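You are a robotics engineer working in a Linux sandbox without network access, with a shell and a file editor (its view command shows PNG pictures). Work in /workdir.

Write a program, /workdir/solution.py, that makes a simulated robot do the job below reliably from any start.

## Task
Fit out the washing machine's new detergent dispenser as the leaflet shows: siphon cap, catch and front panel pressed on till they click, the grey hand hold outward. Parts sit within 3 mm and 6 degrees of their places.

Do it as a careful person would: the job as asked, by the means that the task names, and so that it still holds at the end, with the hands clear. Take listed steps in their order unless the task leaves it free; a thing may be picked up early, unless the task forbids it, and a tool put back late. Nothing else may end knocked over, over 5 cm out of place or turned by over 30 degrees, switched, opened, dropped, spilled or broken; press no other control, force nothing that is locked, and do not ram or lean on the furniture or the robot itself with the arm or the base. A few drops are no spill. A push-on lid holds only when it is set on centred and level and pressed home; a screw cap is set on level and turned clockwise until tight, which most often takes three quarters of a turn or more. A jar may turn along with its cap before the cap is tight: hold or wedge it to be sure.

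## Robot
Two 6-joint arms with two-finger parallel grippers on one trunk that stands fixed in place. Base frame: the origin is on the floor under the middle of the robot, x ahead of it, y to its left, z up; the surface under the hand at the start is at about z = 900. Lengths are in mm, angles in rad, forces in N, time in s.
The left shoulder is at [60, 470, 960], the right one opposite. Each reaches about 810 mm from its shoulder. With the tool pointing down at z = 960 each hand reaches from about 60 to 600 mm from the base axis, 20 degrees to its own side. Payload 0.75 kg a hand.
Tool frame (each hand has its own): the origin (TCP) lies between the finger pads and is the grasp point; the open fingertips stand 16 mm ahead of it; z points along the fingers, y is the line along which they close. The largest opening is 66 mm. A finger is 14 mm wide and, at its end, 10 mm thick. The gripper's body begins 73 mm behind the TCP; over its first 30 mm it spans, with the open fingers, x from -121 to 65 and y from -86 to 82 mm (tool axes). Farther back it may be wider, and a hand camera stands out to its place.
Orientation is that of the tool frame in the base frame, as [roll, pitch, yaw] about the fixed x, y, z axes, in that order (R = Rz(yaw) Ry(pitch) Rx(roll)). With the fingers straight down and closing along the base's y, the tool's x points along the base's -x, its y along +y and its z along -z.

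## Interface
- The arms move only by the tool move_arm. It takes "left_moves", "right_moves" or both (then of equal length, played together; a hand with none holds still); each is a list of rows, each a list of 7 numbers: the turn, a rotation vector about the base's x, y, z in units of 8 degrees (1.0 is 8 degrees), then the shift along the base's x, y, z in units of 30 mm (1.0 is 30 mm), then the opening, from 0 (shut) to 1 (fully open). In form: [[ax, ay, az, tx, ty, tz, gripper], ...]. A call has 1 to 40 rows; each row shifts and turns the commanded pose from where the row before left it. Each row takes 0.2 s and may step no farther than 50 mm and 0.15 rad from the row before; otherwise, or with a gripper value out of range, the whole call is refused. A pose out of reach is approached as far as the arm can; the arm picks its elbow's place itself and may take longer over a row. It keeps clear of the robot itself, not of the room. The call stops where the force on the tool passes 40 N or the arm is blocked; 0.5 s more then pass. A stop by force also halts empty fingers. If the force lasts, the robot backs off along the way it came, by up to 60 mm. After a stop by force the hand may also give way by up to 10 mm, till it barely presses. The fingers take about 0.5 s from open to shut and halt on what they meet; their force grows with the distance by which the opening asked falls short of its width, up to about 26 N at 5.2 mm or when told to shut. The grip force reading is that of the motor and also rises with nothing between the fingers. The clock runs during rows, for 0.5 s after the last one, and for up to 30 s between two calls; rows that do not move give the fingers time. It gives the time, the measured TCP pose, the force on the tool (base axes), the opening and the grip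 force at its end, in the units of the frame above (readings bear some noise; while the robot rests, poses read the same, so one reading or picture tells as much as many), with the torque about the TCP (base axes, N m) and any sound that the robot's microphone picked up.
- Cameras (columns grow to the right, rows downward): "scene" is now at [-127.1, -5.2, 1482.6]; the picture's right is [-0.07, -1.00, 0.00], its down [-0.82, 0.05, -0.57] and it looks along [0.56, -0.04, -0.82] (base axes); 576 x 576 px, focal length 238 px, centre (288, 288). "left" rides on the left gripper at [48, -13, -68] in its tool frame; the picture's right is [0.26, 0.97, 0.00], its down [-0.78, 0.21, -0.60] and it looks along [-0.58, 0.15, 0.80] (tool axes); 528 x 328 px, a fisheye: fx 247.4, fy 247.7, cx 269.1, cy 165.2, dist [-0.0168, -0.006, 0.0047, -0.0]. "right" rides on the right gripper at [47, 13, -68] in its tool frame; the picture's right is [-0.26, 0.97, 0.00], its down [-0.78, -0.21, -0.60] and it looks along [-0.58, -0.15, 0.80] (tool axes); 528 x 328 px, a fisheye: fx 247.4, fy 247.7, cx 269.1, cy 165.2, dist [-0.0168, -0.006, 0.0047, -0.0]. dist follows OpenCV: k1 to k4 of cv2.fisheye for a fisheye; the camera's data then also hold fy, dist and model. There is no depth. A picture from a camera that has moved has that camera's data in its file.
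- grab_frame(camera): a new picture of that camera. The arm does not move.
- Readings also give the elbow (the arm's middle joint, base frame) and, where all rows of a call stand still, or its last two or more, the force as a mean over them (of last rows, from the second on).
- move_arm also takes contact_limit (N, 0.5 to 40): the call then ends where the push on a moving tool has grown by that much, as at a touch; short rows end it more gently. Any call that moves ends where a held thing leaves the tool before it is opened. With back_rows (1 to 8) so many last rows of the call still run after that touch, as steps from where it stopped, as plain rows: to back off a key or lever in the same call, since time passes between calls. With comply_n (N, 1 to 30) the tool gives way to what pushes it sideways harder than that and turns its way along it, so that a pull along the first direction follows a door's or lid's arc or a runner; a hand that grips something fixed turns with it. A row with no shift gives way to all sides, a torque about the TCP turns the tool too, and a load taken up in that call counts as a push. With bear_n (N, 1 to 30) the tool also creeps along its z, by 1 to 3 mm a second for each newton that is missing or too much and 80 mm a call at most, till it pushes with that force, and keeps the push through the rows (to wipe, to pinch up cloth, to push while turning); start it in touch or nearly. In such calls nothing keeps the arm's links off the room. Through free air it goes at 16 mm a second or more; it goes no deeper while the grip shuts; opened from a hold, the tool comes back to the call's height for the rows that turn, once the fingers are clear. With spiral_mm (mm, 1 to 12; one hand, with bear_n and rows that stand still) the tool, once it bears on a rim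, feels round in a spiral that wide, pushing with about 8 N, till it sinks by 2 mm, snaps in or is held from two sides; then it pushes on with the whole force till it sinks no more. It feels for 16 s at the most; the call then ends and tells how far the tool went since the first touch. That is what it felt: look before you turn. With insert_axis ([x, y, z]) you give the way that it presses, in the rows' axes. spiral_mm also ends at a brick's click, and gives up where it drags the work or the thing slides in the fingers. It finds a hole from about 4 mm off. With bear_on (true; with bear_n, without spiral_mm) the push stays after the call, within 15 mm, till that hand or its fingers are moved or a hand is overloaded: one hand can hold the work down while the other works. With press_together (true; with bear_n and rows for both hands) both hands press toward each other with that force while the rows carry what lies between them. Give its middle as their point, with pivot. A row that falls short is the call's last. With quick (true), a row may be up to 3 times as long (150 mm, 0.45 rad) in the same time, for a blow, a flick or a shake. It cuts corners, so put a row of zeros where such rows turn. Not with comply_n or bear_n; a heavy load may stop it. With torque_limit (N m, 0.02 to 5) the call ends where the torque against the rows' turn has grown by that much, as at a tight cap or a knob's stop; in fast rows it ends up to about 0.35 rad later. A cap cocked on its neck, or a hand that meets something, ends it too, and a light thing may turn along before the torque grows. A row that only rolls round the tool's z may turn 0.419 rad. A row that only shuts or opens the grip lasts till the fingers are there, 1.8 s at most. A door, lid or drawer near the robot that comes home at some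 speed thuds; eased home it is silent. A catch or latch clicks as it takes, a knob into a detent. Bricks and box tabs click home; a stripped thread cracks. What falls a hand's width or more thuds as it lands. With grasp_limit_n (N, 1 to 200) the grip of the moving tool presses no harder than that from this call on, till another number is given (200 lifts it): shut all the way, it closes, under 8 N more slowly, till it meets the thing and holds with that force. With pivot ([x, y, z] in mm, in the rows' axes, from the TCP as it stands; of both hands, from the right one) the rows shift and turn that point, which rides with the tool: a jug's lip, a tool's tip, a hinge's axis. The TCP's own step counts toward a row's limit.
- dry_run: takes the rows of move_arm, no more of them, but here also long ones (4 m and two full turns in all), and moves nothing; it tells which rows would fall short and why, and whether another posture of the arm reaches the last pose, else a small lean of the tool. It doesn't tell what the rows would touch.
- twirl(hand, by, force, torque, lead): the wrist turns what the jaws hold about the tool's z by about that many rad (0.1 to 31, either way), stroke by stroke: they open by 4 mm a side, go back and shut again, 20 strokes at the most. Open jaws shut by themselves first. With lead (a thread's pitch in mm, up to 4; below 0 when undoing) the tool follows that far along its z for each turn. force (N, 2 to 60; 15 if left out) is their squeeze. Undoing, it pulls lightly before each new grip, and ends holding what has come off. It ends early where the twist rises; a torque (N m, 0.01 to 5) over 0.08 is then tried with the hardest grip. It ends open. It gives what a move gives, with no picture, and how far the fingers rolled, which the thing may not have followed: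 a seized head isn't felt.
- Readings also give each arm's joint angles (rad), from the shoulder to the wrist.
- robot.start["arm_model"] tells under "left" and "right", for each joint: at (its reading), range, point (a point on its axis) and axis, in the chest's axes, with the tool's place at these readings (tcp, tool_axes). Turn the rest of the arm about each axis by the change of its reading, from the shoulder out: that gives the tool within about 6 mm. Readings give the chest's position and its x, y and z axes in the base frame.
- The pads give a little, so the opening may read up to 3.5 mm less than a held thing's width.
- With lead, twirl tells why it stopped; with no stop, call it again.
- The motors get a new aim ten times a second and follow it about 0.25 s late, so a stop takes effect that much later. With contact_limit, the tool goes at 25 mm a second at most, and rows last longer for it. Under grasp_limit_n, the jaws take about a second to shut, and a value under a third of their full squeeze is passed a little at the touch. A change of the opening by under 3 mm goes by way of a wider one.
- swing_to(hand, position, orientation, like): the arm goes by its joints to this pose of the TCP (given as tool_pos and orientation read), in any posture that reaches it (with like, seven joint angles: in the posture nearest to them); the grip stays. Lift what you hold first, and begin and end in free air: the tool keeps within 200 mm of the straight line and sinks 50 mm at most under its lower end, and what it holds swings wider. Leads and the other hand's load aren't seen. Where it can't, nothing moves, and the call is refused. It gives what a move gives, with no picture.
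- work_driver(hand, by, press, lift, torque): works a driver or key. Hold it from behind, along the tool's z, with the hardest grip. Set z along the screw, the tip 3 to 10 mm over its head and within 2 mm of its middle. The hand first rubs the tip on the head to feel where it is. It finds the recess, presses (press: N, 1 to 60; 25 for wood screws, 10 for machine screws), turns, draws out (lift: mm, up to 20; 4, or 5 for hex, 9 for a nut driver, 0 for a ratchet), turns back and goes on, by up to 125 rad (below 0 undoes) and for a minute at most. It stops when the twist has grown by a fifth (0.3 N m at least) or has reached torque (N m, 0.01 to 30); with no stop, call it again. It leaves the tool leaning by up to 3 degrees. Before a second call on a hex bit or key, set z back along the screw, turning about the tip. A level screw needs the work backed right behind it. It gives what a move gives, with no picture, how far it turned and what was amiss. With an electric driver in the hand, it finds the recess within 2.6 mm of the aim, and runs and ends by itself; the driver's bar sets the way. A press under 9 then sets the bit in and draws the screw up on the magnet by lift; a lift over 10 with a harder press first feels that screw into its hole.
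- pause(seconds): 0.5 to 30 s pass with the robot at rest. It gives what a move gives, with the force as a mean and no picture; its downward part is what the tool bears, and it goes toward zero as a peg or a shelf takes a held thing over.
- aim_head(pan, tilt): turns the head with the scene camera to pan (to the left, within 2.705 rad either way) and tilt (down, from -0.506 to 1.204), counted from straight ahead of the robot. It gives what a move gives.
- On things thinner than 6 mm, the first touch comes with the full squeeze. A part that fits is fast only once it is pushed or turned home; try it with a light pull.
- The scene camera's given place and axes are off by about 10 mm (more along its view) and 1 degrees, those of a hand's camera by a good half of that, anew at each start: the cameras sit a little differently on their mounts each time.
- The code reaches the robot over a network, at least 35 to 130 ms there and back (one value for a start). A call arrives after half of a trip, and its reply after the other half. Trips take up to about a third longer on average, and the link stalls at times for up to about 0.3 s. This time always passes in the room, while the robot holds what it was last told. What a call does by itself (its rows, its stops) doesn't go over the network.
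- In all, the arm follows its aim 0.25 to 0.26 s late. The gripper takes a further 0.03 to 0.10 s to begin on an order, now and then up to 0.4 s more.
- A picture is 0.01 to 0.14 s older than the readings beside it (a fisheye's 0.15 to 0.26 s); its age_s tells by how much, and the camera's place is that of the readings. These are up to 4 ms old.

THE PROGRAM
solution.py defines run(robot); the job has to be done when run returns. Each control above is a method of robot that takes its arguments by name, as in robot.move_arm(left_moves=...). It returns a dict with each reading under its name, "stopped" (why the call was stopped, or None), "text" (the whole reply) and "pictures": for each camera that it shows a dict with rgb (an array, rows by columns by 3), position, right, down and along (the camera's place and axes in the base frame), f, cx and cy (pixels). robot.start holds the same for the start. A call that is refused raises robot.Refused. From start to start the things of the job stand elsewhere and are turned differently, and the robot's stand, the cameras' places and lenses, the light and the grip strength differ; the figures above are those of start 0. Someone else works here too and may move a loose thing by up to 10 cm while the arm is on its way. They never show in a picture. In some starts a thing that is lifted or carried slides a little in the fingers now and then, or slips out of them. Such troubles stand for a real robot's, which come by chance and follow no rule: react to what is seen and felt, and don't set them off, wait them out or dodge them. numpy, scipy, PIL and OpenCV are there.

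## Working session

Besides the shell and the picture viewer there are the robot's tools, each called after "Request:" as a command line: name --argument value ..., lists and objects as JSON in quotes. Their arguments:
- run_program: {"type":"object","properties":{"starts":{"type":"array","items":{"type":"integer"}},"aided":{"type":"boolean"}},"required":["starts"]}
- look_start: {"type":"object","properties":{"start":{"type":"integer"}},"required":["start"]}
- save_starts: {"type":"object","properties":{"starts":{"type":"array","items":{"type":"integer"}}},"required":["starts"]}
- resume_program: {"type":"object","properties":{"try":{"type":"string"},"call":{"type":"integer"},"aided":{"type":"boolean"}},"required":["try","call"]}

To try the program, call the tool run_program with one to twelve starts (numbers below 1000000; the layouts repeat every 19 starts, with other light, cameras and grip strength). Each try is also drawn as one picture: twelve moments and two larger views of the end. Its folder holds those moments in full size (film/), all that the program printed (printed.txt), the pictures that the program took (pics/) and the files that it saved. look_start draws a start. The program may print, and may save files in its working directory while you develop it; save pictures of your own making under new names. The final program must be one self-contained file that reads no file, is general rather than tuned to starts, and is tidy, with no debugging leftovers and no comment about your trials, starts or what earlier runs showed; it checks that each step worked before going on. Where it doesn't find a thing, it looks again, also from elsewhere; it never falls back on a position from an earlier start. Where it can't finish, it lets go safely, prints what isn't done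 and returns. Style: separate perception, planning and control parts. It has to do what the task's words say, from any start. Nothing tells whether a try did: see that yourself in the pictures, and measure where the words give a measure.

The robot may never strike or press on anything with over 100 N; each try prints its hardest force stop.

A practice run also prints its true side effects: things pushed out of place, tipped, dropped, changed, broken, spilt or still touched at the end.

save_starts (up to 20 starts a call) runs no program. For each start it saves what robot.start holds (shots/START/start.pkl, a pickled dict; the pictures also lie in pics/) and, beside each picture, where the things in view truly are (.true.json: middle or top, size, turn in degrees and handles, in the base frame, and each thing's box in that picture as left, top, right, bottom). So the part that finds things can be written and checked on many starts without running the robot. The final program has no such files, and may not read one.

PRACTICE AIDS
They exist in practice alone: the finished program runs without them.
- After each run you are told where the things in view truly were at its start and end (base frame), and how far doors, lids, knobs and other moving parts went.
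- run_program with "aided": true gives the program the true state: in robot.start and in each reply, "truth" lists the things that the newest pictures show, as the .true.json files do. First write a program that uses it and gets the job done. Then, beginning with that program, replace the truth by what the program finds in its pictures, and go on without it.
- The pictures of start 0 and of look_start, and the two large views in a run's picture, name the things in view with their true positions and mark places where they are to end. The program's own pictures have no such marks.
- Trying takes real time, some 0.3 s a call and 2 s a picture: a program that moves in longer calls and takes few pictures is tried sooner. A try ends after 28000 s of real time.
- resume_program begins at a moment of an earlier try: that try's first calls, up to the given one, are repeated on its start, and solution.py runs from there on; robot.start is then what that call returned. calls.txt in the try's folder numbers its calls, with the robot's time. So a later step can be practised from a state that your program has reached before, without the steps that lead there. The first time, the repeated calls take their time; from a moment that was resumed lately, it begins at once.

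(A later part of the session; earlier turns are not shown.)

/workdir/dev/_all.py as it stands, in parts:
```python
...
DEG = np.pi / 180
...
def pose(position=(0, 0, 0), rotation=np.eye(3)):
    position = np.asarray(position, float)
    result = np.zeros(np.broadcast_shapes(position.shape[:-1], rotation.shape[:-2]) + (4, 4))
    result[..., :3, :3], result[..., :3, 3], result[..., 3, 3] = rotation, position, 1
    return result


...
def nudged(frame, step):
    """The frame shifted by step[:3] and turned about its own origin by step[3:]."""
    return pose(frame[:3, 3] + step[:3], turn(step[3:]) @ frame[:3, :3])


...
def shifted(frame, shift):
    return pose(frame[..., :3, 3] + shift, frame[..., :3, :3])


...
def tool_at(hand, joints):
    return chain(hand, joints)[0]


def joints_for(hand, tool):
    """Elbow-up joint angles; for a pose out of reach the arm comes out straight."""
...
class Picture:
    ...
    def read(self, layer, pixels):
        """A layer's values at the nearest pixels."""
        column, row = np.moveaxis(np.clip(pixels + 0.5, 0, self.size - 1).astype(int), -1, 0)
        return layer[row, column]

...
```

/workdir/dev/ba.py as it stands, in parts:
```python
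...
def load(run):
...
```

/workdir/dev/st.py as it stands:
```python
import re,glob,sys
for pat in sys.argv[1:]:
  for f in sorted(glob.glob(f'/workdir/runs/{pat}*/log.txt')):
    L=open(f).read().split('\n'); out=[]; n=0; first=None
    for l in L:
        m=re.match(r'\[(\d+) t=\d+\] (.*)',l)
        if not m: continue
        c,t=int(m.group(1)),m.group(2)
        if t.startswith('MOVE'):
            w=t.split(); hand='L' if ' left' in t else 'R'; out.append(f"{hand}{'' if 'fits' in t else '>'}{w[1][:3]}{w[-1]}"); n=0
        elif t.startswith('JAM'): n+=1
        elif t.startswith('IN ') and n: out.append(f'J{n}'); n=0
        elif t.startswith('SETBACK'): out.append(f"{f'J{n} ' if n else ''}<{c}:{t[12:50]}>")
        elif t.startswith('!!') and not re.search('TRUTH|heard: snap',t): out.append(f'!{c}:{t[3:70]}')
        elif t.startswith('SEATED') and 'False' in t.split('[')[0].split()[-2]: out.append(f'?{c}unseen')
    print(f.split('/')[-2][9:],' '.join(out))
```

```bash
cd /workdir && cat solution.py; python3 dev/st.py 020 | cut -c1-330; for p in "49 329" "44 129" "44 462" "47 178" "50 347" "50 211" "51 157"; do set -- $p; echo "== $1 $2"; grep -E "^\[$2 " runs/020_start$1/log.txt | cut -c1-200; grep -E "MOVE" runs/020_start$1/log.txt | awk -v n=$2 '{s=$1; gsub(/\[/,"",s); if (s+0<=n) l=$0} END{print l}'; done
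```

```text
import numpy as np, re
def show(robot,tag):
    T=robot.grab_frame(camera='right').get('truth',[])
    print(tag,[(t['name'].split()[-1],t['centre'],t.get('yaw')) for t in T if re.search('dispenser|flap$|cap$|catch|cover',t['name']) and (t['centre'][2]>940 or 'white' in t['name'] or 'flap' in t['name'])])
def run(robot):
    s=robot.start; p=np.array(s['right_tool_pos']); show(robot,'before')
    r=robot.move_arm(right_moves=[[0]*7]*3,bear_n=4,spiral_mm=3,insert_axis=[0,0,-1])
    print(round(r['time_s']-s['time_s'],1),(np.array(r['right_tool_pos'])-p).round(1),r['right_contact_force'],[l for l in r['text'].split('\n') if not l.startswith(('time_s','left','right','chest','head pan','stops so'))])
    show(robot,'after')
44 R>sip12 R>fro36 L>dis12 <64:dispenser is not where it was> L>dis24 Rfla24 J11 Rsip24 J1 Rcov12 Rcat12 J8 Rfro0
45 R>cov12 L>dis12 Rfla36 J24 <559:flap does not go in> Rfla36 J3 Rsip36 J5 Rcov12 Rcat24 J4 Rfro0
46 R>sip12 R>cat0 <39:catch is not where it was> R>cat12 R>cat0 L>fro24 R>fro24 L>dis12 Rfla12 J1 Rsip12 Rcov24 J1 Rcat12 J4 Rfro48 J2
47 R>cov24 R>fro0 R>dis36 Rfla12 Rsip12 Rcov12 Rcat0 J10 Rfro24
48 R>cov48 R>cat0 <41:catch is not where it was> R>sip12 R>fro24 L>dis24 Rfla36 J1 Rsip24 Rcov0 Rcat12 J6 Rfro0
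49 R>cov0 L>dis36 Rfla24 J2 Rsip12 Rcov24 Rcat0 J4 Rfro36 J24 <821:front panel does not go in> Rfro36 J4
50 R>fro12 L>dis12 Rfla12 <63:dispenser is not where it was> Rfla12 J1 Rsip12 J4 Rcov24 J7 Rcat24 Rfro48 J14
51 R>cov24 L>fro36 L>dis24 Rfla36 J1 Rsip36 J12 Rcov24 Rcat36 J7 !424:stopped in row 3 (right hand): the force on the tool passed its lim R>dis36 Lfro36 J4
52 R>cov12 L>dis24 <41:dispenser is not where it was> L>dis36 Rfla36 Rsip36 Rcov12 Rcat24 J4 !192:stopped in row 3 (right hand): the force on the tool passed its lim Rfro12
53 R>fro12 L>dis36 Rfla24 J3 Rsip12 J6 Rcov0 Rcat12 J6 Rfro12 J2
== 49 329
[329 t=449] JAM front panel [-1. -2.3 27.2 -0.5 0.1 -0.1] F [-16.1 -9. -1.1] 25.1
[290 t=396] MOVE front panel right fits [-108. 0.] 0 lean 36
== 44 129
[129 t=211] JAM flap [1.2 -0.3 39.8 -0.3 0.1 0.2] F [-0.1 0.3 8.2] 8.9
[85 t=156] MOVE flap right fits [33. -40.3] 0 lean 24
== 44 462
[462 t=558] JAM catch [-1. -0.1 9.1 0. -0.1 0.3] F [-5.9 -11.1 2.4] 16.1
[440 t=530] MOVE catch right fits [88. 53.5] 0 lean 12
== 47 178
[178 t=264] JAM catch [0.1 0.2 8.3 -0.1 -0.2 -0.2] F [-15. -9.4 0.4] 16.2
[149 t=227] MOVE catch right fits [88. 53.5] 0 lean 0
== 50 347
[347 t=470] JAM front panel [-0.9 -0.4 30.8 0.1 0.3 -0. ] F [-3.1 -10.9 -0.5] 25.1
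[322 t=430] MOVE front panel right fits [-108. 0.] 0 lean 48
== 50 211
[211 t=312] JAM cover [-1.4 1.7 12.4 0.4 0.5 -0.1] F [-10.7 -12.2 2.2] 8.8
[173 t=264] MOVE cover right fits [-32. 13.4] 0 lean 24
== 51 157
[157 t=248] JAM siphon cap [1.2 -1.3 31.2 -0.8 -0.7 -0.1] F [-4.2 -6.4 8.8] 17.7
[136 t=218] MOVE siphon cap right fits [81. 13.5] 0 lean 36
```

Request:
resume_program --try "020_start49" --call 329 --aided true

```text
start 49: the program ran to its end; ended at 459 s after 3 calls; force stops 0; side effects: dd front is still touched; picture: runs/022_start49/film.png
truly, at the start (base frame, mm): white detergent dispenser middle [509.0, 154.0, 925.0], turned -85.0 degrees; blue liquid flap middle [466.0, -411.0, 936.0], turned -119.0 degrees; purple softener cover middle [430.0, -72.0, 914.0], turned 137.0 degrees; blue siphon cap middle [532.0, -273.0, 926.0], turned -99.0 degrees; green release catch middle [459.0, -526.0, 911.0], turned 110.0 degrees; dispenser front panel middle [510.0, -214.0, 934.0], turned 78.0 degrees; flap stand middle [465.0, -411.0, 911.0], turned -119.0 degrees; oven mode dial middle [299.0, -410.0, 798.0], turned to 0.0 degrees (shut 0.0, open 270.0); floor spray bottle trigger middle [682.0, 147.0, 1114.0], turned to -0.0 degrees (shut 0.0, open 20.0); floor spray bottle head middle [689.0, 117.0, 1036.0], turned -78.0 degrees; floor spray bottle middle [690.0, 110.0, 1003.0], turned -78.0 degrees; top drawer middle [556.0, -15.0, 772.0], slid to 0.0 (shut 0.0, open 475.0)
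truly, at the end (base frame, mm): white detergent dispenser middle [442.0, -84.0, 925.0], turned 163.0 degrees; blue liquid flap middle [423.0, -36.0, 922.0], turned -107.0 degrees; purple softener cover middle [474.0, -114.0, 927.0], turned 163.0 degrees; blue siphon cap middle [370.0, -61.0, 936.0], turned -128.0 degrees; green release catch middle [339.0, -63.0, 917.0], turned -104.0 degrees; dispenser front panel middle [568.0, -107.0, 941.0], turned 160.0 degrees; microfibre cloth middle [750.0, -180.0, 906.0]; top drawer middle [556.0, -15.0, 772.0], slid to 0.0 (shut 0.0, open 475.0); floor spray bottle middle [690.0, 110.0, 1003.0], turned -78.0 degrees; floor spray bottle head middle [689.0, 117.0, 1036.0], turned -78.0 degrees; leaflet middle [457.0, 512.0, 1033.0], turned -92.0 degrees; floor spray bottle trigger middle [682.0, 147.0, 1114.0], turned to -0.0 degrees (shut 0.0, open 20.0); flap stand middle [465.0, -412.0, 911.0], turned -119.0 degrees; sponge middle [680.0, -420.0, 916.0]; second drawer middle [556.0, -15.0, 630.0], slid to 0.0 (shut 0.0, open 475.0); oven mode dial middle [299.0, -410.0, 798.0], turned to 0.0 degrees (shut 0.0, open 270.0)
truly, parts that move: oven mode dial turns from 0 (shut) to 270 (open) degrees: 0 at the start, 0 to 0 on the way, 0 at the end; floor spray bottle trigger turns from 0 (shut) to 20 (open) degrees: -0 at the start, -0 to -0 on the way, -0 at the end; top drawer slides from 0 (shut) to 475 (open) mm: 0 at the start, 0 to 0 on the way, 0 at the end; oven temperature dial turns from 0 (shut) to 260 (open) degrees: 0 at the start, 0 to 0 on the way, 0 at the end; second drawer slides from 0 (shut) to 475 (open) mm: 0 at the start, 0 to 0 on the way, 0 at the end; oven door turns from 0 (shut) to 88 (open) degrees: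 -0 at the start, -0 to -0 on the way, -0 at the end
before [('dispenser', [446.0, -84.0, 925.0], 163.0), ('flap', [445.0, -43.0, 949.0], 73.0), ('panel', [566.0, -108.0, 971.0], 161.0)]
12.4 [  4.1  -0.4 -30.7] [-5.5, -3.4, -1.8] ['the right tool went since the first touch: [2.7, 0.4, -30.4]', 'stopped in row 3 (right hand): it sank and bears again, or is held from two sides; the commanded pose is now the measured one']
after [('dispenser', [442.0, -84.0, 925.0], 163.0), ('flap', [423.0, -36.0, 922.0], -107.0), ('panel', [568.0, -107.0, 941.0], 160.0)]
```

Request:
resume_program --try "020_start47" --call 178 --aided true

```text
start 47: the program ran to its end; ended at 270 s after 3 calls; force stops 0; side effects: dd catch is still touched; picture: runs/023_start47/film.png
truly, at the start (base frame, mm): white detergent dispenser middle [453.0, 76.0, 925.0], turned -81.0 degrees; blue liquid flap middle [562.0, -444.0, 936.0], turned -99.0 degrees; purple softener cover middle [548.0, -126.0, 914.0], turned -94.0 degrees; blue siphon cap middle [537.0, -249.0, 926.0], turned 129.0 degrees; green release catch middle [385.0, -327.0, 911.0], turned -61.0 degrees; dispenser front panel middle [405.0, -149.0, 934.0], turned -32.0 degrees; floor spray bottle trigger middle [682.0, 97.0, 1114.0], turned to -0.0 degrees (shut 0.0, open 20.0); floor spray bottle head middle [689.0, 67.0, 1036.0], turned -78.0 degrees; oven mode dial middle [299.0, -460.0, 798.0], turned to 0.0 degrees (shut 0.0, open 270.0); flap stand middle [562.0, -444.0, 911.0], turned -99.0 degrees; floor spray bottle middle [690.0, 60.0, 1003.0], turned -78.0 degrees; top drawer middle [556.0, -65.0, 772.0], slid to 0.0 (shut 0.0, open 475.0); leaflet middle [464.0, 449.0, 1033.0], turned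 -86.0 degrees
truly, at the end (base frame, mm): white detergent dispenser middle [410.0, -150.0, 925.0], turned -92.0 degrees; blue liquid flap middle [369.0, -182.0, 934.0], turned -92.0 degrees; purple softener cover middle [425.0, -118.0, 948.0], turned -92.0 degrees; blue siphon cap middle [421.0, -232.0, 936.0], turned 131.0 degrees; green release catch middle [461.0, -240.0, 951.0], turned 89.0 degrees; dispenser front panel middle [411.0, -447.0, 934.0], turned -120.0 degrees; flap stand middle [562.0, -444.0, 911.0], turned -99.0 degrees; top drawer middle [556.0, -65.0, 772.0], slid to 0.0 (shut 0.0, open 475.0); microfibre cloth middle [750.0, -230.0, 906.0]; oven mode dial middle [299.0, -460.0, 798.0], turned to 0.0 degrees (shut 0.0, open 270.0); sponge middle [680.0, -470.0, 916.0]; leaflet middle [464.0, 449.0, 1033.0], turned -86.0 degrees; floor spray bottle middle [690.0, 60.0, 1003.0], turned -78.0 degrees; second drawer middle [556.0, -65.0, 630.0], slid to 0.0 (shut 0.0, open 475.0); floor spray bottle head middle [689.0, 67.0, 1036.0], turned -78.0 degrees; floor spray bottle trigger middle [682.0, 97.0, 1114.0], turned to -0.0 degrees (shut 0.0, open 20.0)
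truly, parts that move: floor spray bottle trigger turns from 0 (shut) to 20 (open) degrees: -0 at the start, -0 to -0 on the way, -0 at the end; oven mode dial turns from 0 (shut) to 270 (open) degrees: 0 at the start, 0 to 0 on the way, 0 at the end; top drawer slides from 0 (shut) to 475 (open) mm: 0 at the start, 0 to 0 on the way, 0 at the end; second drawer slides from 0 (shut) to 475 (open) mm: 0 at the start, 0 to 0 on the way, 0 at the end; oven temperature dial turns from 0 (shut) to 260 (open) degrees: 0 at the start, 0 to 0 on the way, 0 at the end
before [('dispenser', [411.0, -150.0, 925.0], -91.0), ('flap', [370.0, -181.0, 934.0], -91.0), ('cover', [426.0, -118.0, 948.0], -91.0), ('catch', [463.0, -236.0, 962.0], 89.0)]
7.2 [ -2.8  -3.9 -10.7] [-5.3, -3.7, -3.5] ['the right tool went since the first touch: [-2.8, -4.2, -10.5]', 'heard: snap', 'stopped in row 3 (right hand): it sank and bears again, or is held from two sides; the commanded pose is now the measured one']
after [('dispenser', [410.0, -150.0, 925.0], -92.0), ('flap', [369.0, -182.0, 934.0], -92.0), ('cover', [425.0, -118.0, 948.0], -92.0), ('catch', [461.0, -240.0, 951.0], 89.0)]
```

Request:
resume_program --try "020_start51" --call 157 --aided true

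```text
start 51: the program ran to its end; ended at 263 s after 3 calls; force stops 0; side effects: dd siphon is still touched; picture: runs/024_start51/film.png
truly, at the start (base frame, mm): white detergent dispenser middle [577.0, 274.0, 925.0], turned 107.0 degrees; blue liquid flap middle [446.0, -329.0, 936.0], turned -81.0 degrees; purple softener cover middle [557.0, -111.0, 914.0], turned 42.0 degrees; blue siphon cap middle [520.0, -217.0, 926.0], turned -104.0 degrees; green release catch middle [428.0, -238.0, 911.0], turned -27.0 degrees; dispenser front panel middle [550.0, 83.0, 934.0], turned -103.0 degrees; flap stand middle [446.0, -330.0, 911.0], turned -81.0 degrees; oven mode dial middle [349.0, -260.0, 798.0], turned to 0.0 degrees (shut 0.0, open 270.0); floor spray bottle head middle [739.0, 267.0, 1036.0], turned -78.0 degrees; floor spray bottle trigger middle [732.0, 297.0, 1114.0], turned to -0.0 degrees (shut 0.0, open 20.0)
truly, at the end (base frame, mm): white detergent dispenser middle [490.0, -74.0, 925.0], turned 102.0 degrees; blue liquid flap middle [531.0, -68.0, 908.0], turned -78.0 degrees; blue siphon cap middle [447.0, 2.0, 965.0], turned -137.0 degrees; green release catch middle [428.0, -238.0, 911.0], turned -27.0 degrees; dispenser front panel middle [406.0, 326.0, 934.0], turned 0.0 degrees; top drawer middle [606.0, 135.0, 772.0], slid to 0.0 (shut 0.0, open 475.0); oven mode dial middle [349.0, -260.0, 798.0], turned to 0.0 degrees (shut 0.0, open 270.0); flap stand middle [447.0, -332.0, 911.0], turned -81.0 degrees; microfibre cloth middle [800.0, -30.0, 906.0]; floor spray bottle middle [740.0, 260.0, 1003.0], turned -78.0 degrees; sponge middle [730.0, -270.0, 916.0]; second drawer middle [606.0, 135.0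, 630.0], slid to 0.0 (shut 0.0, open 475.0); floor spray bottle head middle [739.0, 267.0, 1036.0], turned -78.0 degrees; leaflet middle [532.0, 669.0, 1033.0], turned -89.0 degrees; floor spray bottle trigger middle [732.0, 297.0, 1114.0], turned to -0.0 degrees (shut 0.0, open 20.0)
truly, parts that move: oven mode dial turns from 0 (shut) to 270 (open) degrees: 0 at the start, 0 to 0 on the way, 0 at the end; floor spray bottle trigger turns from 0 (shut) to 20 (open) degrees: -0 at the start, -0 to -0 on the way, -0 at the end; oven temperature dial turns from 0 (shut) to 260 (open) degrees: 0 at the start, 0 to 0 on the way, 0 at the end; top drawer slides from 0 (shut) to 475 (open) mm: 0 at the start, 0 to 0 on the way, 0 at the end; second drawer slides from 0 (shut) to 475 (open) mm: 0 at the start, 0 to 0 on the way, 0 at the end
before [('dispenser', [486.0, -78.0, 925.0], 103.0), ('flap', [525.0, -70.0, 918.0], -175.0), ('cap', [449.0, 1.0, 966.0], -138.0)]
17.5 [-2.7  0.5 -1.8] [-1.8, -4.5, 5.0] ['the right tool went since the first touch: [-3.0, -0.5, -1.8]']
after [('dispenser', [490.0, -74.0, 925.0], 102.0), ('flap', [531.0, -68.0, 908.0], -78.0), ('cap', [447.0, 2.0, 965.0], -137.0)]
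```

Request:
resume_program --try "020_start50" --call 211 --aided true

```text
start 50: the program ran to its end; ended at 327 s after 3 calls; force stops 0; side effects: dd cover is still touched; picture: runs/025_start50/film.png
truly, at the start (base frame, mm): white detergent dispenser middle [451.0, 130.0, 925.0], turned -83.0 degrees; blue liquid flap middle [345.0, -437.0, 936.0], turned -94.0 degrees; purple softener cover middle [482.0, -200.0, 914.0], turned 174.0 degrees; blue siphon cap middle [478.0, -255.0, 926.0], turned -172.0 degrees; green release catch middle [385.0, -202.0, 911.0], turned -59.0 degrees; dispenser front panel middle [413.0, -92.0, 934.0], turned -59.0 degrees; flap stand middle [345.0, -438.0, 911.0], turned -94.0 degrees; floor spray bottle trigger middle [632.0, 197.0, 1114.0], turned to -0.0 degrees (shut 0.0, open 20.0); floor spray bottle head middle [639.0, 167.0, 1036.0], turned -78.0 degrees; oven mode dial middle [249.0, -360.0, 798.0], turned to 0.0 degrees (shut 0.0, open 270.0); floor spray bottle middle [640.0, 160.0, 1003.0], turned -78.0 degrees; top drawer middle [506.0, 35.0, 772.0], slid to 0.0 (shut 0.0, open 475.0); sponge middle [630.0, -370.0, 916.0]; leaflet middle [401.0, 508.0, 1033.0], turned -90.0 degrees; microfibre cloth middle [700.0, -130.0, 906.0]
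truly, at the end (base frame, mm): white detergent dispenser middle [384.0, -21.0, 925.0], turned -74.0 degrees; blue liquid flap middle [355.0, -63.0, 934.0], turned -74.0 degrees; purple softener cover middle [387.0, 15.0, 948.0], turned -74.0 degrees; blue siphon cap middle [420.0, -95.0, 936.0], turned -133.0 degrees; green release catch middle [385.0, -202.0, 911.0], turned -59.0 degrees; dispenser front panel middle [314.0, -245.0, 934.0], turned 31.0 degrees; top drawer middle [506.0, 35.0, 772.0], slid to 0.0 (shut 0.0, open 475.0); leaflet middle [401.0, 508.0, 1033.0], turned -90.0 degrees; floor spray bottle middle [640.0, 160.0, 1003.0], turned -78.0 degrees; floor spray bottle head middle [639.0, 167.0, 1036.0], turned -78.0 degrees; floor spray bottle trigger middle [632.0, 197.0, 1114.0], turned to -0.0 degrees (shut 0.0, open 20.0); microfibre cloth middle [700.0, -130.0, 906.0]; second drawer middle [506.0, 35.0, 630.0], slid to 0.0 (shut 0.0, open 475.0); oven mode dial middle [249.0, -360.0, 798.0], turned to 0.0 degrees (shut 0.0, open 270.0)
truly, parts that move: floor spray bottle trigger turns from 0 (shut) to 20 (open) degrees: -0 at the start, -0 to -0 on the way, -0 at the end; oven mode dial turns from 0 (shut) to 270 (open) degrees: 0 at the start, 0 to 0 on the way, 0 at the end; top drawer slides from 0 (shut) to 475 (open) mm: 0 at the start, 0 to 0 on the way, 0 at the end; oven temperature dial turns from 0 (shut) to 260 (open) degrees: 0 at the start, 0 to 0 on the way, 0 at the end; second drawer slides from 0 (shut) to 475 (open) mm: 0 at the start, 0 to 0 on the way, 0 at the end
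before [('dispenser', [384.0, -21.0, 925.0], -74.0), ('flap', [355.0, -64.0, 934.0], -74.0), ('cover', [391.0, 14.0, 960.0], -74.0)]
15.1 [ -2.9   0.3 -12.5] [7.2, 7.6, 3.9] ['the right tool went since the first touch: [-4.3, -1.1, -12.3]', 'stopped in row 3 (right hand): it sank and bears again, or is held from two sides; the commanded pose is now the measured one']
after [('dispenser', [384.0, -21.0, 925.0], -74.0), ('flap', [355.0, -63.0, 934.0], -74.0), ('cover', [387.0, 15.0, 948.0], -74.0)]
```

```bash
cd /workdir && grep -A12 -E "^\[192 " runs/020_start52/log.txt | cut -c1-330 | head -30; cat dev/core.py | head -40; cat > /tmp/q.py <<'E'
import pickle,numpy as np
np.set_printoptions(suppress=True,precision=1,linewidth=200)
L=pickle.load(open('/workdir/runs/020_start52/log.pkl','rb'))
for i in range(184,204):
    n,k,r=L[i]
    if n=='move_arm':
        rows=np.array(k.get('right_moves',k.get('left_moves')))
        print(i,len(rows),rows[:,3:6].sum(0)*30,rows[:,:3].sum(0)*8,rows[-1,6],np.array(r['right_tool_pos']),np.array(r['right_contact_force']),r['stopped'])
    else: print(i,n)
E
python3 /tmp/q.py
```

```text
[192 t=310] !! stopped in row 3 (right hand): the force on the tool passed its limit at 40 N (the readings are from after the stop); the commanded pose is now the measured one ['stopped in row 3 (right hand): the force on the tool passed its limit at 40 N (the readings are from after the stop); the commanded pose is now the meas
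[196 t=315] see r dispe ok q=0.86 s=4 n=332 d=204 err [-3.7 4.8 0. 0.6]
[196 t=315] see r catch ok q=0.87 s=1 n=65 d=133 err [-4.2 4. -0.3 0.3] rel [-0.5 -0.7 -0.3 -0.3]
[196 t=315] SEATED catch True False [-0.1 0.7 0.6 2.4 0.3 -0.3] F [-5. -5.3 -10. ] 27.2
[198 t=317] see r catch ok q=0.90 s=0 n=49 d=175 err [-4.3 3.9 -0.2 0.5] rel [-0.6 -0.8 -0.2 -0.2]
[200 t=318] see r catch ok q=0.88 s=0 n=65 d=137 err [-4.3 3.8 -0.3 0.6] rel [-0.6 -0.9 -0.4 -0.1]
[203 t=321] see r catch ok q=0.82 s=1 n=65 d=104 err [-4.3 3.9 -0.4 0.5] rel [-0.5 -0.9 -0.5 -0.1]
[204 t=323] !! None ['heard: snap']
[204 t=323] closed 15.9 31.9
[205 t=325] down [0.8 -0.7 0.7 -0.2 0. 0.2] F [14.7 20.9 6.5] 15.9
[209 t=331] !! TRUTH white detergent dispenser moved [-5. 2. 0.] 1 to [392. -36. 925.]
[209 t=331] see r dispe ok q=0.95 s=4 n=343 d=199 err [-2.3 4.3 0.1 0.5]
[209 t=331] see r catch ok q=0.87 s=2 n=64 d=131 err [-3.3 4.2 -0.2 -0.4] rel [-1. -0. -0.3 -0.9]
import glob,pickle,json,time,sys,os
exec(compile(''.join(open(f).read() for f in sorted(glob.glob('/workdir/src/*.py'))),'/workdir/dev/_all.py','exec'))
open('/workdir/dev/_all.py','w').write(''.join(open(f).read() for f in sorted(glob.glob('/workdir/src/*.py'))))
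exec(open('/workdir/dev/tools.py').read())
184 2 [ 0.7  1.3 -0.2] [-0.2  0.2  0.1] 0.0 [330.5  38.4 975.2] [-12.6 -20.1  -5.4] None
185 3 [-1.5 -3.  12.3] [ 1.2 -0.8 -0.2] 0.0 [330.8  37.  970. ] [15.1 23.5  2.9] None
186 2 [0.8 1.3 4.2] [ 0.2 -0.2  0. ] 0.0 [330.5  37.2 973.1] [-3.4 -5.5 -9.2] None
187 grab_frame
188 7 [ -1.7   0.7 -34.7] [-3.   1.8 -0.1] 0.0 [331.9  38.1 961.2] [5.7 6.6 9.1] None
189 5 [ 2.8 -1.  14.2] [ 2.5 -1.4  0. ] 0.0 [331.9  39.1 961. ] [12.3 20.9  6.2] None
190 6 [ -1.9  -4.5 -37.7] [-4.5  1.8  0.1] 0.0 [331.6  38.3 959.6] [12.8 18.5 21.5] None
191 3 [ -1.   -4.4 -14.7] [-1.5  0.6 -0. ] 0.0 [331.5  38.1 959.1] [ 0.   2.3 20.5] None
192 3 [ -1.   -4.  -13.1] [-1.7  0.5  0.1] 0.0 [331.5  38.2 960.5] [-4.9 -8.1  0.8] stopped in row 3 (right hand): the force on the tool passed its limit at 40 N (the readings are from after the stop); the commanded pose is now the measured one
193 3 [ -0.6  -2.9 -15.2] [-1.8  0.7  0.2] 0.0 [331.5  38.3 960.1] [10.8 16.7 16.1] None
194 3 [0. 0. 0.] [0. 0. 0.] 0.4090909090909091 [331.6  37.6 960.7] [-5.7 -9.9  2.4] None
195 10 [ 0.6  1.6 59.6] [ 2.7 -1.4 -0.4] 0.4090909090909091 [331.8  38.8 989.3] [ -5.   -5.3 -10. ] None
196 grab_frame
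197 3 [ -9.3 -10.3  25. ] [-4.3  5.9  1.2] 0.4090909090909091 [ 321.6   27.  1034. ] [-15.3 -22.2  -9.8] None
198 grab_frame
199 3 [  4.5   8.2 -46.6] [-0.3  0.1  0.3] 0.4090909090909091 [326.4  36.1 994.2] [3.5 5.8 7.4] None
200 grab_frame
201 3 [ -0.2  -0.4 -12.6] [-0.7  0.1  0.1] 0.4090909090909091 [327.   34.3 980. ] [-0.2 -2.   4.1] None
202 3 [ -2.9   1.7 -19.7] [0.  0.1 0.1] 0.4090909090909091 [326.4  35.5 960.9] [ 6.9  8.3 11.8] None
203 grab_frame
```

```bash
cd /workdir && grep -E "^\[(17[5-9]|18[0-9]|19[0-3]) " runs/020_start52/log.txt | cut -c1-200; sed -i 's/range(184,204)/range(174,190)/' /tmp/q.py; python3 /tmp/q.py
```

```text
[176 t=288] see r catch ok q=0.85 s=1 n=71 d=102 err [-3.9 4.7 -0. -0.6] rel [-0. 0.4 -0.1 -1.2]
[176 t=288] see r dispe ok q=0.96 s=1 n=178 d=191 err [-4.3 4.8 0. 0.5]
[176 t=288] aligned [0.1 0.4 14. -0.8 -0.2 -0.1] F [6.2 10. -2.4] 16.1
[177 t=290] JAM catch [0.1 -1.1 9.2 -0.7 -0.1 -0.2] F [-0.7 -3.5 4.7] 16.1
[179 t=292] see r catch ok q=0.85 s=1 n=70 d=102 err [-4.2 4.3 -0.4 0.3] rel [0.1 -0.5 -0.5 -0.3]
[179 t=292] see r dispe ok q=0.96 s=0 n=169 d=191 err [-4.2 5. 0. 0.5]
[179 t=292] aligned [0.7 -0.1 14.5 -1.3 -0.5 -0.2] F [10.3 15.5 0.7] 16.1
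[180 t=294] JAM catch [-0.1 -0.6 5.2 -0.8 -0.1 -0.3] F [-0.8 -2.5 2.6] 16.1
[182 t=297] see r catch ok q=0.85 s=1 n=71 d=102 err [-3.8 4.6 -0.2 -0. ] rel [-0.7 -0.4 -0.2 -0.5]
[182 t=297] see r dispe ok q=0.96 s=0 n=170 d=191 err [-3.3 5.1 0. 0.5]
[187 t=301] see r catch ok q=0.84 s=1 n=71 d=102 err [-4.1 4.2 -0.2 0.4] rel [-0.8 -0.9 -0.3 -0. ]
[187 t=301] see r dispe ok q=0.96 s=0 n=163 d=192 err [-3.3 5. 0. 0.5]
[187 t=301] aligned [-0.1 2. 14.8 -0.2 -0.1 -0. ] F [-3.4 -5.5 -9.2] 16.1
[188 t=304] IN catch [0.1 -0.3 3. 0.2 0.6 -0. ] F [5.7 6.6 9.1] 16.1
[189 t=306] down [1.3 -0.8 2.9 -0.3 -0.4 -0.2] F [12.3 20.9 6.2] 16.1
[190 t=307] push 7 [0.7 -0.4 1.5 -0.3 -0.6 -0.4] F [12.8 18.5 21.5] 16.1
[191 t=309] push 11 [0.5 -0.3 1. -0.3 -0.6 -0.6] F [0. 2.3 20.5] 16.1
[192 t=310] !! stopped in row 3 (right hand): the force on the tool passed its limit at 40 N (the readings are from after the stop); the commanded pose is now the measured one ['stopped in row 3 (righ
174 7 [ -2.1   1.1 -34.7] [-2.8  1.9 -0.2] 0.0 [332.5  38.1 968. ] [2.3 0.9 7.3] None
175 7 [ 1.2 -0.5 33.8] [ 2.9 -1.8  0. ] 0.0 [332.   37.  972.1] [ 6.2 10.  -2.4] None
176 grab_frame
177 7 [ -1.1   0.4 -33.6] [-3.1  1.7 -0.1] 0.0 [332.1  37.7 967.3] [-0.7 -3.5  4.7] None
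178 7 [ 0.7 -0.8 33.8] [ 3.1 -1.9 -0.1] 0.0 [332.1  38.  973. ] [10.3 15.5  0.7] None
179 grab_frame
180 7 [ -0.3   1.6 -34. ] [-2.8  1.6 -0. ] 0.0 [331.9  37.6 963.1] [-0.8 -2.5  2.6] None
181 7 [ 0.1 -1.8 33.8] [ 3.2 -1.9 -0.1] 0.0 [331.6  37.1 973.1] [ 6.8 10.  -3.9] None
182 grab_frame
183 3 [  0.3   1.1 -17.9] [-2.   1.8  0.4] 0.0 [329.3  36.6 975. ] [-13.9 -19.2  -5. ] None
184 2 [ 0.7  1.3 -0.2] [-0.2  0.2  0.1] 0.0 [330.5  38.4 975.2] [-12.6 -20.1  -5.4] None
185 3 [-1.5 -3.  12.3] [ 1.2 -0.8 -0.2] 0.0 [330.8  37.  970. ] [15.1 23.5  2.9] None
186 2 [0.8 1.3 4.2] [ 0.2 -0.2  0. ] 0.0 [330.5  37.2 973.1] [-3.4 -5.5 -9.2] None
187 grab_frame
188 7 [ -1.7   0.7 -34.7] [-3.   1.8 -0.1] 0.0 [331.9  38.1 961.2] [5.7 6.6 9.1] None
189 5 [ 2.8 -1.  14.2] [ 2.5 -1.4  0. ] 0.0 [331.9  39.1 961. ] [12.3 20.9  6.2] None
```

```bash
cd /workdir && cat > /tmp/q.py <<'E'
import pickle,numpy as np
np.set_printoptions(suppress=True,precision=1,linewidth=200)
L=pickle.load(open('/workdir/runs/020_start51/log.pkl','rb'))
c=np.array(L[0][2]['right_tool_pos'],float)
for i in range(1,158):
    n,k,r=L[i]
    if n=='move_arm' and 'right_moves' in k:
        c+=np.array(k['right_moves'])[:,3:6].sum(0)*30
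        if r['stopped']: print('stop',i)
print(c,L[157][2]['right_tool_pos'])
E
python3 /tmp/q.py
cat > solution.py <<'E'
import numpy as np, re
np.set_printoptions(suppress=True,precision=1,linewidth=200)
def mv(robot,dz):
    r=robot.move_arm(right_moves=[[0,0,0,0,0,dz/30/5,0]]*5+[[0]*7])
    return np.array(r['right_tool_pos']),np.array(r['right_orientation'])*57.3
def cal(robot,tag):
    a=mv(robot,80); b=mv(robot,-40); print(tag,'up',a,'down',b,'mean-60',(a[0]+b[0])/2-(0,0,60))
    print('back',mv(robot,-40))
def run(robot):
    s=robot.start; print(s['right_tool_pos'],np.array(s['right_orientation'])*57.3)
    cal(robot,'before')
    r=robot.move_arm(right_moves=[[0]*7]*3,bear_n=4,spiral_mm=1,insert_axis=[0,0,-1])
    print(round(r['time_s']-s['time_s'],1),r['right_tool_pos'],np.array(r['right_orientation'])*57.3,r['right_contact_force'],[l for l in r['text'].split('\n') if not l.startswith(('time_s','left','right','chest','head pan','stops so'))])
    cal(robot,'after')
E
```

```text
[443.1   5.6 980.5] [441.4, 1.4, 994.3]
```

Request:
resume_program --try "020_start51" --call 157 --aided true

```text
start 51: the program ran to its end; ended at 273 s after 7 calls; force stops 0; side effects: dd siphon is still touched; picture: runs/026_start51/film.png
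truly, at the start (base frame, mm): white detergent dispenser middle [577.0, 274.0, 925.0], turned 107.0 degrees; blue liquid flap middle [446.0, -329.0, 936.0], turned -81.0 degrees; purple softener cover middle [557.0, -111.0, 914.0], turned 42.0 degrees; blue siphon cap middle [520.0, -217.0, 926.0], turned -104.0 degrees; green release catch middle [428.0, -238.0, 911.0], turned -27.0 degrees; dispenser front panel middle [550.0, 83.0, 934.0], turned -103.0 degrees; flap stand middle [446.0, -330.0, 911.0], turned -81.0 degrees; oven mode dial middle [349.0, -260.0, 798.0], turned to 0.0 degrees (shut 0.0, open 270.0); floor spray bottle head middle [739.0, 267.0, 1036.0], turned -78.0 degrees; floor spray bottle trigger middle [732.0, 297.0, 1114.0], turned to -0.0 degrees (shut 0.0, open 20.0)
truly, at the end (base frame, mm): white detergent dispenser middle [490.0, -73.0, 925.0], turned 102.0 degrees; blue siphon cap middle [449.0, 1.0, 965.0], turned -136.0 degrees; green release catch middle [428.0, -238.0, 911.0], turned -27.0 degrees; dispenser front panel middle [406.0, 326.0, 934.0], turned 0.0 degrees; top drawer middle [606.0, 135.0, 772.0], slid to 0.0 (shut 0.0, open 475.0); oven mode dial middle [349.0, -260.0, 798.0], turned to 0.0 degrees (shut 0.0, open 270.0); flap stand middle [447.0, -332.0, 911.0], turned -81.0 degrees; microfibre cloth middle [800.0, -30.0, 906.0]; floor spray bottle middle [740.0, 260.0, 1003.0], turned -78.0 degrees; sponge middle [730.0, -270.0, 916.0]; second drawer middle [606.0, 135.0, 630.0], slid to 0.0 (shut 0.0, open 475.0); floor spray bottle head middle [739.0, 267.0, 1036.0], turned -78.0 degrees; leaflet middle [532.0, 669.0, 1033.0], turned -89.0 degrees; floor spray bottle trigger middle [732.0, 297.0, 1114.0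], turned to -0.0 degrees (shut 0.0, open 20.0)
truly, parts that move: oven mode dial turns from 0 (shut) to 270 (open) degrees: 0 at the start, 0 to 0 on the way, 0 at the end; floor spray bottle trigger turns from 0 (shut) to 20 (open) degrees: -0 at the start, -0 to -0 on the way, -0 at the end; top drawer slides from 0 (shut) to 475 (open) mm: 0 at the start, 0 to 0 on the way, 0 at the end; second drawer slides from 0 (shut) to 475 (open) mm: 0 at the start, 0 to 0 on the way, 0 at the end
[441.1, 1.2, 992.9] [ 177.9   44.6 -139.2]
before up (array([ 442.6,    3.6, 1045.1]), array([ 178.5,   41.9, -138.9])) down (array([ 442.1,    3.7, 1017.2]), array([ 178.3,   42.9, -138.9])) mean-60 [442.4   3.7 971.2]
back (array([442.3,   3. , 992.8]), array([ 178. ,   44.8, -139. ]))
22.3 [442.3, 3.3, 991.8] [ 178.    45.7 -139.3] [5.4, 4.2, 6.8] ['the right tool went since the first touch: [0.1, 0.2, -1.1]']
after up (array([ 441. ,    1.1, 1034. ]), array([ 178.6,   41.3, -138.4])) down (array([ 439.9,   -0.2, 1005.4]), array([ 178.3,   42.3, -138.5])) mean-60 [440.4   0.5 959.7]
back (array([441.2,   0.9, 991.5]), array([ 178. ,   45.2, -138.3]))
```

```bash
cd /workdir && sed -i 's/start51/start47/; s/158/179/; s/157/178/' /tmp/q.py && python3 /tmp/q.py
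cat > solution.py <<'E'
import numpy as np, re
np.set_printoptions(suppress=True,precision=1,linewidth=200)
def mv(robot,dz,g=0):
    r=robot.move_arm(right_moves=[[0,0,0,0,0,dz/30/5,g]]*5+[[0]*6+[g]])
    return np.array(r['right_tool_pos']),np.array(r['right_orientation'])*57.3
def cal(robot,tag,g=0):
    a=mv(robot,80,g); b=mv(robot,-40,g); print(tag,'up',a,'down',b,'mean-60',(a[0]+b[0])/2-(0,0,60))
    if not g: print('back',mv(robot,-40,g))
def run(robot):
    s=robot.start; print(s['right_tool_pos'],np.array(s['right_orientation'])*57.3)
    cal(robot,'before')
    r=robot.move_arm(right_moves=[[0]*7]*3,bear_n=4,spiral_mm=3,insert_axis=[0,0,-1])
    print(round(r['time_s']-s['time_s'],1),r['right_tool_pos'],np.array(r['right_orientation'])*57.3,r['right_contact_force'],[l for l in r['text'].split('\n') if not l.startswith(('time_s','left','right','chest','head pan','stops so'))])
    print('open',mv(robot,0,0.42))
    cal(robot,'after',0.42)
E
```

```text
[ 465.4 -238.7  966.4] [463.7, -240.4, 971.9]
```

Request:
resume_program --try "020_start47" --call 178 --aided true

```text
start 47: the program ran to its end; ended at 283 s after 7 calls; force stops 0; side effects: none; picture: runs/027_start47/film.png
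truly, at the start (base frame, mm): white detergent dispenser middle [453.0, 76.0, 925.0], turned -81.0 degrees; blue liquid flap middle [562.0, -444.0, 936.0], turned -99.0 degrees; purple softener cover middle [548.0, -126.0, 914.0], turned -94.0 degrees; blue siphon cap middle [537.0, -249.0, 926.0], turned 129.0 degrees; green release catch middle [385.0, -327.0, 911.0], turned -61.0 degrees; dispenser front panel middle [405.0, -149.0, 934.0], turned -32.0 degrees; floor spray bottle trigger middle [682.0, 97.0, 1114.0], turned to -0.0 degrees (shut 0.0, open 20.0); floor spray bottle head middle [689.0, 67.0, 1036.0], turned -78.0 degrees; oven mode dial middle [299.0, -460.0, 798.0], turned to 0.0 degrees (shut 0.0, open 270.0); flap stand middle [562.0, -444.0, 911.0], turned -99.0 degrees; floor spray bottle middle [690.0, 60.0, 1003.0], turned -78.0 degrees; top drawer middle [556.0, -65.0, 772.0], slid to 0.0 (shut 0.0, open 475.0); leaflet middle [464.0, 449.0, 1033.0], turned -86.0 degrees
truly, at the end (base frame, mm): white detergent dispenser middle [411.0, -149.0, 925.0], turned -92.0 degrees; blue liquid flap middle [369.0, -180.0, 934.0], turned -91.0 degrees; purple softener cover middle [425.0, -117.0, 948.0], turned -91.0 degrees; blue siphon cap middle [422.0, -230.0, 936.0], turned 132.0 degrees; green release catch middle [462.0, -238.0, 951.0], turned 89.0 degrees; dispenser front panel middle [411.0, -447.0, 934.0], turned -120.0 degrees; flap stand middle [562.0, -444.0, 911.0], turned -99.0 degrees; top drawer middle [556.0, -65.0, 772.0], slid to 0.0 (shut 0.0, open 475.0); microfibre cloth middle [750.0, -230.0, 906.0]; sponge middle [680.0, -470.0, 916.0]; leaflet middle [464.0, 449.0, 1033.0], turned -86.0 degrees; oven mode dial middle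 [299.0, -460.0, 798.0], turned to 0.0 degrees (shut 0.0, open 270.0); floor spray bottle middle [690.0, 60.0, 1003.0], turned -78.0 degrees; floor spray bottle head middle [689.0, 67.0, 1036.0], turned -78.0 degrees; second drawer middle [556.0, -65.0, 630.0], slid to 0.0 (shut 0.0, open 475.0); floor spray bottle trigger middle [682.0, 97.0, 1114.0], turned to -0.0 degrees (shut 0.0, open 20.0)
truly, parts that move: floor spray bottle trigger turns from 0 (shut) to 20 (open) degrees: -0 at the start, -0 to -0 on the way, -0 at the end; oven mode dial turns from 0 (shut) to 270 (open) degrees: 0 at the start, 0 to 0 on the way, 0 at the end; top drawer slides from 0 (shut) to 475 (open) mm: 0 at the start, 0 to 0 on the way, 0 at the end; second drawer slides from 0 (shut) to 475 (open) mm: 0 at the start, 0 to 0 on the way, 0 at the end
[463.8, -239.6, 973.1] [178.9   1.4  88.6]
before up (array([ 464.3, -239.1, 1044.3]), array([179.7,   1.9,  88.9])) down (array([ 464.5, -239. , 1004.7]), array([179.9,   2. ,  89.1])) mean-60 [ 464.4 -239.1  964.5]
back (array([ 464.7, -239. ,  972.7]), array([179. ,   1.5,  89. ]))
13.8 [462.3, -241.3, 962.4] [178.9   1.6  88.6] [-5.3, -2.8, -2.4] ['the right tool went since the first touch: [-2.7, -2.5, -10.4]', 'heard: snap', 'stopped in row 3 (right hand): it sank and bears again, or is held from two sides; the commanded pose is now the measured one']
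open (array([ 462.2, -241.3,  962.6]), array([179. ,   1.6,  88.6]))
after up (array([ 463.2, -240.6, 1034.5]), array([179.7,   2.1,  88.5])) down (array([ 463.6, -241.1,  997. ]), array([179.6,   2. ,  88.7])) mean-60 [ 463.4 -240.8  955.8]
```

```bash
cd /workdir && cat > /tmp/q.py <<'E'
import glob,re,collections
C=collections.defaultdict(list)
for f in sorted(glob.glob('/workdir/runs/0[12][089]_start*/log.txt')):
    kind=None;seq=[]
    for l in open(f):
        m=re.search(r'\] (IN (\w+)|down|push (\d+)|SEATED (\w+)|closed|!! .*(snap|pop|force on the tool))',l)
        if not m: continue
        if m.group(2): kind=m.group(2); seq=[]
        elif m.group(4): C[m.group(4)].append(f[-10:-8]+':'+','.join(seq)); seq=[]
        elif m.group(1)=='closed': seq=['c'] if not seq else seq+['c']
        else: seq.append(m.group(3) or m.group(5) or 'd')
for k,v in C.items(): print(k,' | '.join(v))
E
python3 /tmp/q.py
```

```text
flap t1:c,c,c,c,4 | 22:d | 38:d | 39:d | 40:d | 41:d | 42:d | 43:d | 44:d | 45:d | 46:d | 47:d | 48:d | 49:d | 50:d | 51:d | 52:d,7 | 53:d
siphon 22:d,snap,7 | 38:snap,d | 39:d,snap,7 | 40:d,snap,7 | 41:d,snap,7 | 42:d,snap,7 | 43:d,7,snap,11 | 44:d,snap,7 | 45:d,snap,7 | 46:d,snap,7 | 47:snap,d | 48:snap,d | 49:d,snap,7 | 50:d,7,snap,11 | 51:d,7,snap,11 | 52:d,snap,7 | 53:d,snap,7
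cover 22:d | 38:d | 39:d | 41:d | 42:d | 43:d | 44:d | 45:d | 46:d | 47:d | 48:d | 49:d | 50:d | 51:d | 52:d | 53:d,7
catch 22:snap,d | 38:snap,d | 39:snap,d | 41:snap,d | 42:snap,d | 43:d,snap,7 | 44:snap,d | 45:snap,d | 46:snap,d | 47:snap,d | 48:snap,d | 49:snap,d | 50:snap,d | 51:d,7,11,force on the tool | 51:c,snap,d | 52:d,7,11,force on the tool | 52:snap,c,d | 53:snap,d
front 22:snap,d | 38:d,snap,7 | 39:snap,d | 41:d,snap,7 | 42:snap,d | 43:snap,d | 44:d,snap,7 | 45:snap,d | 46:snap,d | 47:snap,d | 48:snap,d | 49:snap,d | 50:d,snap,7 | 51:d,snap,7 | 52:snap,d | 53:snap,d
```

```bash
cd /workdir && cat > /tmp/mk.py <<'E'
exec(open('/workdir/dev/core.py').read())
L=pickle.load(open('/workdir/runs/020_start47/log.pkl','rb'))
def rd(r): return pose(r['right_tool_pos'],Rotation.from_euler('xyz',r['right_orientation']).as_matrix())
c=rd(L[0][2])
for i in range(1,179):
    n,k,r=L[i]
    if n=='move_arm' and 'right_moves' in k:
        for row in k['right_moves']: c=nudged(c,np.r_[np.array(row[3:6])*30,np.array(row[:3])*8*DEG])
src=''.join(open(f).read() for f in sorted(glob.glob('/workdir/src/[ab]_*.py')))
src+='\nC0=np.array(%r)\n'%c.tolist()+'''
np.set_printoptions(suppress=True,precision=1,linewidth=200)
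def rd(r): return pose(r['right_tool_pos'],Rotation.from_euler('xyz',r['right_orientation']).as_matrix())
class S: pass
def goto(robot,q,**k):
    T=tool_at('right',np.linspace(joints_for('right',S.c),q,9)); st=list(map(step_between,T,T[1:]))+[np.zeros(6)]
    r=robot.move_arm(right_moves=[[*map(float,np.r_[s[3:]/8/DEG,s[:3]/30]),S.g] for s in st],**k)
    S.c=rd(r) if r['stopped'] else T[-1]
    if r['stopped']: print(r['stopped'])
    return joints_for('right',rd(r))
def cal(robot,tag):
    d=np.full(6,0.05); goto(robot,S.q+d*1.5); goto(robot,S.q-d); a=S.q-goto(robot,S.q); goto(robot,S.q+d); b=S.q-goto(robot,S.q)
    print(tag,'sag',(a+b)*500,'fric',(a-b)*500)
def run(robot):
    S.c=C0; S.g=0; q0=joints_for('right',C0); S.q=joints_for('right',shifted(C0,90*Z))
    goto(robot,S.q); cal(robot,'orig'); goto(robot,joints_for('right',shifted(C0,30*Z))); goto(robot,q0)
    r=robot.move_arm(right_moves=[[0]*7]*3,bear_n=4,spiral_mm=3,insert_axis=[0,0,-1]); print(r['stopped'],r['right_tool_pos'])
    S.c=rd(r); S.g=0.42; goto(robot,joints_for('right',S.c)); goto(robot,S.q); cal(robot,'after spiral')
    for d in (30,-30):
        goto(robot,joints_for('right',shifted(C0,(90+d)*Z)),contact_limit=0.5); goto(robot,S.q); cal(robot,'after stop')
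'''
open('/workdir/solution.py','w').write(src)
E
python3 /tmp/mk.py && head -20 solution.py
```

```text
"""Fit out a detergent dispenser with its flap, siphon cap, cover, catch and front panel.

Lengths are in mm and angles in rad. A pose is a 4 x 4 matrix, in the base frame
unless its name says otherwise; a step is a shift and a rotation vector. The file
has four parts: geometry, perception, planning and control.
"""
import contextlib
import functools
import itertools
import re
from dataclasses import dataclass

import cv2
import numpy as np
from scipy.ndimage import distance_transform_edt
from scipy.sparse.csgraph import dijkstra
from scipy.spatial import ConvexHull
from scipy.spatial.transform import Rotation

# =============================================================================
```

Request:
resume_program --try "020_start47" --call 178 --aided true

```text
start 47: the program ran to its end; ended at 337 s after 30 calls; force stops 0; side effects: none; picture: runs/028_start47/film.png
truly, at the start (base frame, mm): white detergent dispenser middle [453.0, 76.0, 925.0], turned -81.0 degrees; blue liquid flap middle [562.0, -444.0, 936.0], turned -99.0 degrees; purple softener cover middle [548.0, -126.0, 914.0], turned -94.0 degrees; blue siphon cap middle [537.0, -249.0, 926.0], turned 129.0 degrees; green release catch middle [385.0, -327.0, 911.0], turned -61.0 degrees; dispenser front panel middle [405.0, -149.0, 934.0], turned -32.0 degrees; floor spray bottle trigger middle [682.0, 97.0, 1114.0], turned to -0.0 degrees (shut 0.0, open 20.0); floor spray bottle head middle [689.0, 67.0, 1036.0], turned -78.0 degrees; oven mode dial middle [299.0, -460.0, 798.0], turned to 0.0 degrees (shut 0.0, open 270.0); flap stand middle [562.0, -444.0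, 911.0], turned -99.0 degrees; floor spray bottle middle [690.0, 60.0, 1003.0], turned -78.0 degrees; top drawer middle [556.0, -65.0, 772.0], slid to 0.0 (shut 0.0, open 475.0); leaflet middle [464.0, 449.0, 1033.0], turned -86.0 degrees
truly, at the end (base frame, mm): white detergent dispenser middle [409.0, -150.0, 925.0], turned -92.0 degrees; blue liquid flap middle [367.0, -181.0, 934.0], turned -92.0 degrees; purple softener cover middle [424.0, -118.0, 948.0], turned -92.0 degrees; blue siphon cap middle [419.0, -232.0, 936.0], turned 131.0 degrees; green release catch middle [459.0, -240.0, 951.0], turned 89.0 degrees; dispenser front panel middle [411.0, -447.0, 934.0], turned -120.0 degrees; flap stand middle [562.0, -444.0, 911.0], turned -99.0 degrees; microfibre cloth middle [750.0, -230.0, 906.0]; top drawer middle [556.0, -65.0, 772.0], slid to 0.0 (shut 0.0, open 475.0); leaflet middle [464.0, 449.0, 1033.0], turned -86.0 degrees; sponge middle [680.0, -470.0, 916.0]; oven mode dial middle [299.0, -460.0, 798.0], turned to 0.0 degrees (shut 0.0, open 270.0); floor spray bottle middle [690.0, 60.0, 1003.0], turned -78.0 degrees; floor spray bottle head middle [689.0, 67.0, 1036.0], turned -78.0 degrees; floor spray bottle trigger middle [682.0, 97.0, 1114.0], turned to -0.0 degrees (shut 0.0, open 20.0)
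truly, parts that move: floor spray bottle trigger turns from 0 (shut) to 20 (open) degrees: -0 at the start, -0 to -0 on the way, -0 at the end; oven mode dial turns from 0 (shut) to 270 (open) degrees: 0 at the start, 0 to 0 on the way, 0 at the end; top drawer slides from 0 (shut) to 475 (open) mm: 0 at the start, 0 to 0 on the way, 0 at the end; second drawer slides from 0 (shut) to 475 (open) mm: 0 at the start, 0 to 0 on the way, 0 at the end
orig sag [ -6.9 -16.6   1.6  18.3  -7.6  -8.4] fric [ 6.2 21.9  5.4 -0.6  3.2  2.5]
stopped in row 3 (right hand): it sank and bears again, or is held from two sides; the commanded pose is now the measured one [459.4, -243.6, 962.3]
after spiral sag [ -1.7 -13.1   7.2   1.3   0.8  -1.9] fric [ 2.4 22.9 -1.4  1.7  8.6  1.9]
stopped in row 2 (right hand): the force on the tool changed by as much as was asked; the commanded pose now lies on the row's line, as far along as the tool got
after stop sag [  0.6  -4.6 -10.6  -0.6   2.    1.1] fric [ 2.3 18.2  9.5  1.5  7.  -0.1]
stopped in row 2 (right hand): the force on the tool changed by as much as was asked; the commanded pose now lies on the row's line, as far along as the tool got
after stop sag [ -0.9 -10.3   4.9   0.1  -6.6  -0.1] fric [ 2.  20.5  5.1  5.9  2.6  3.2]
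```

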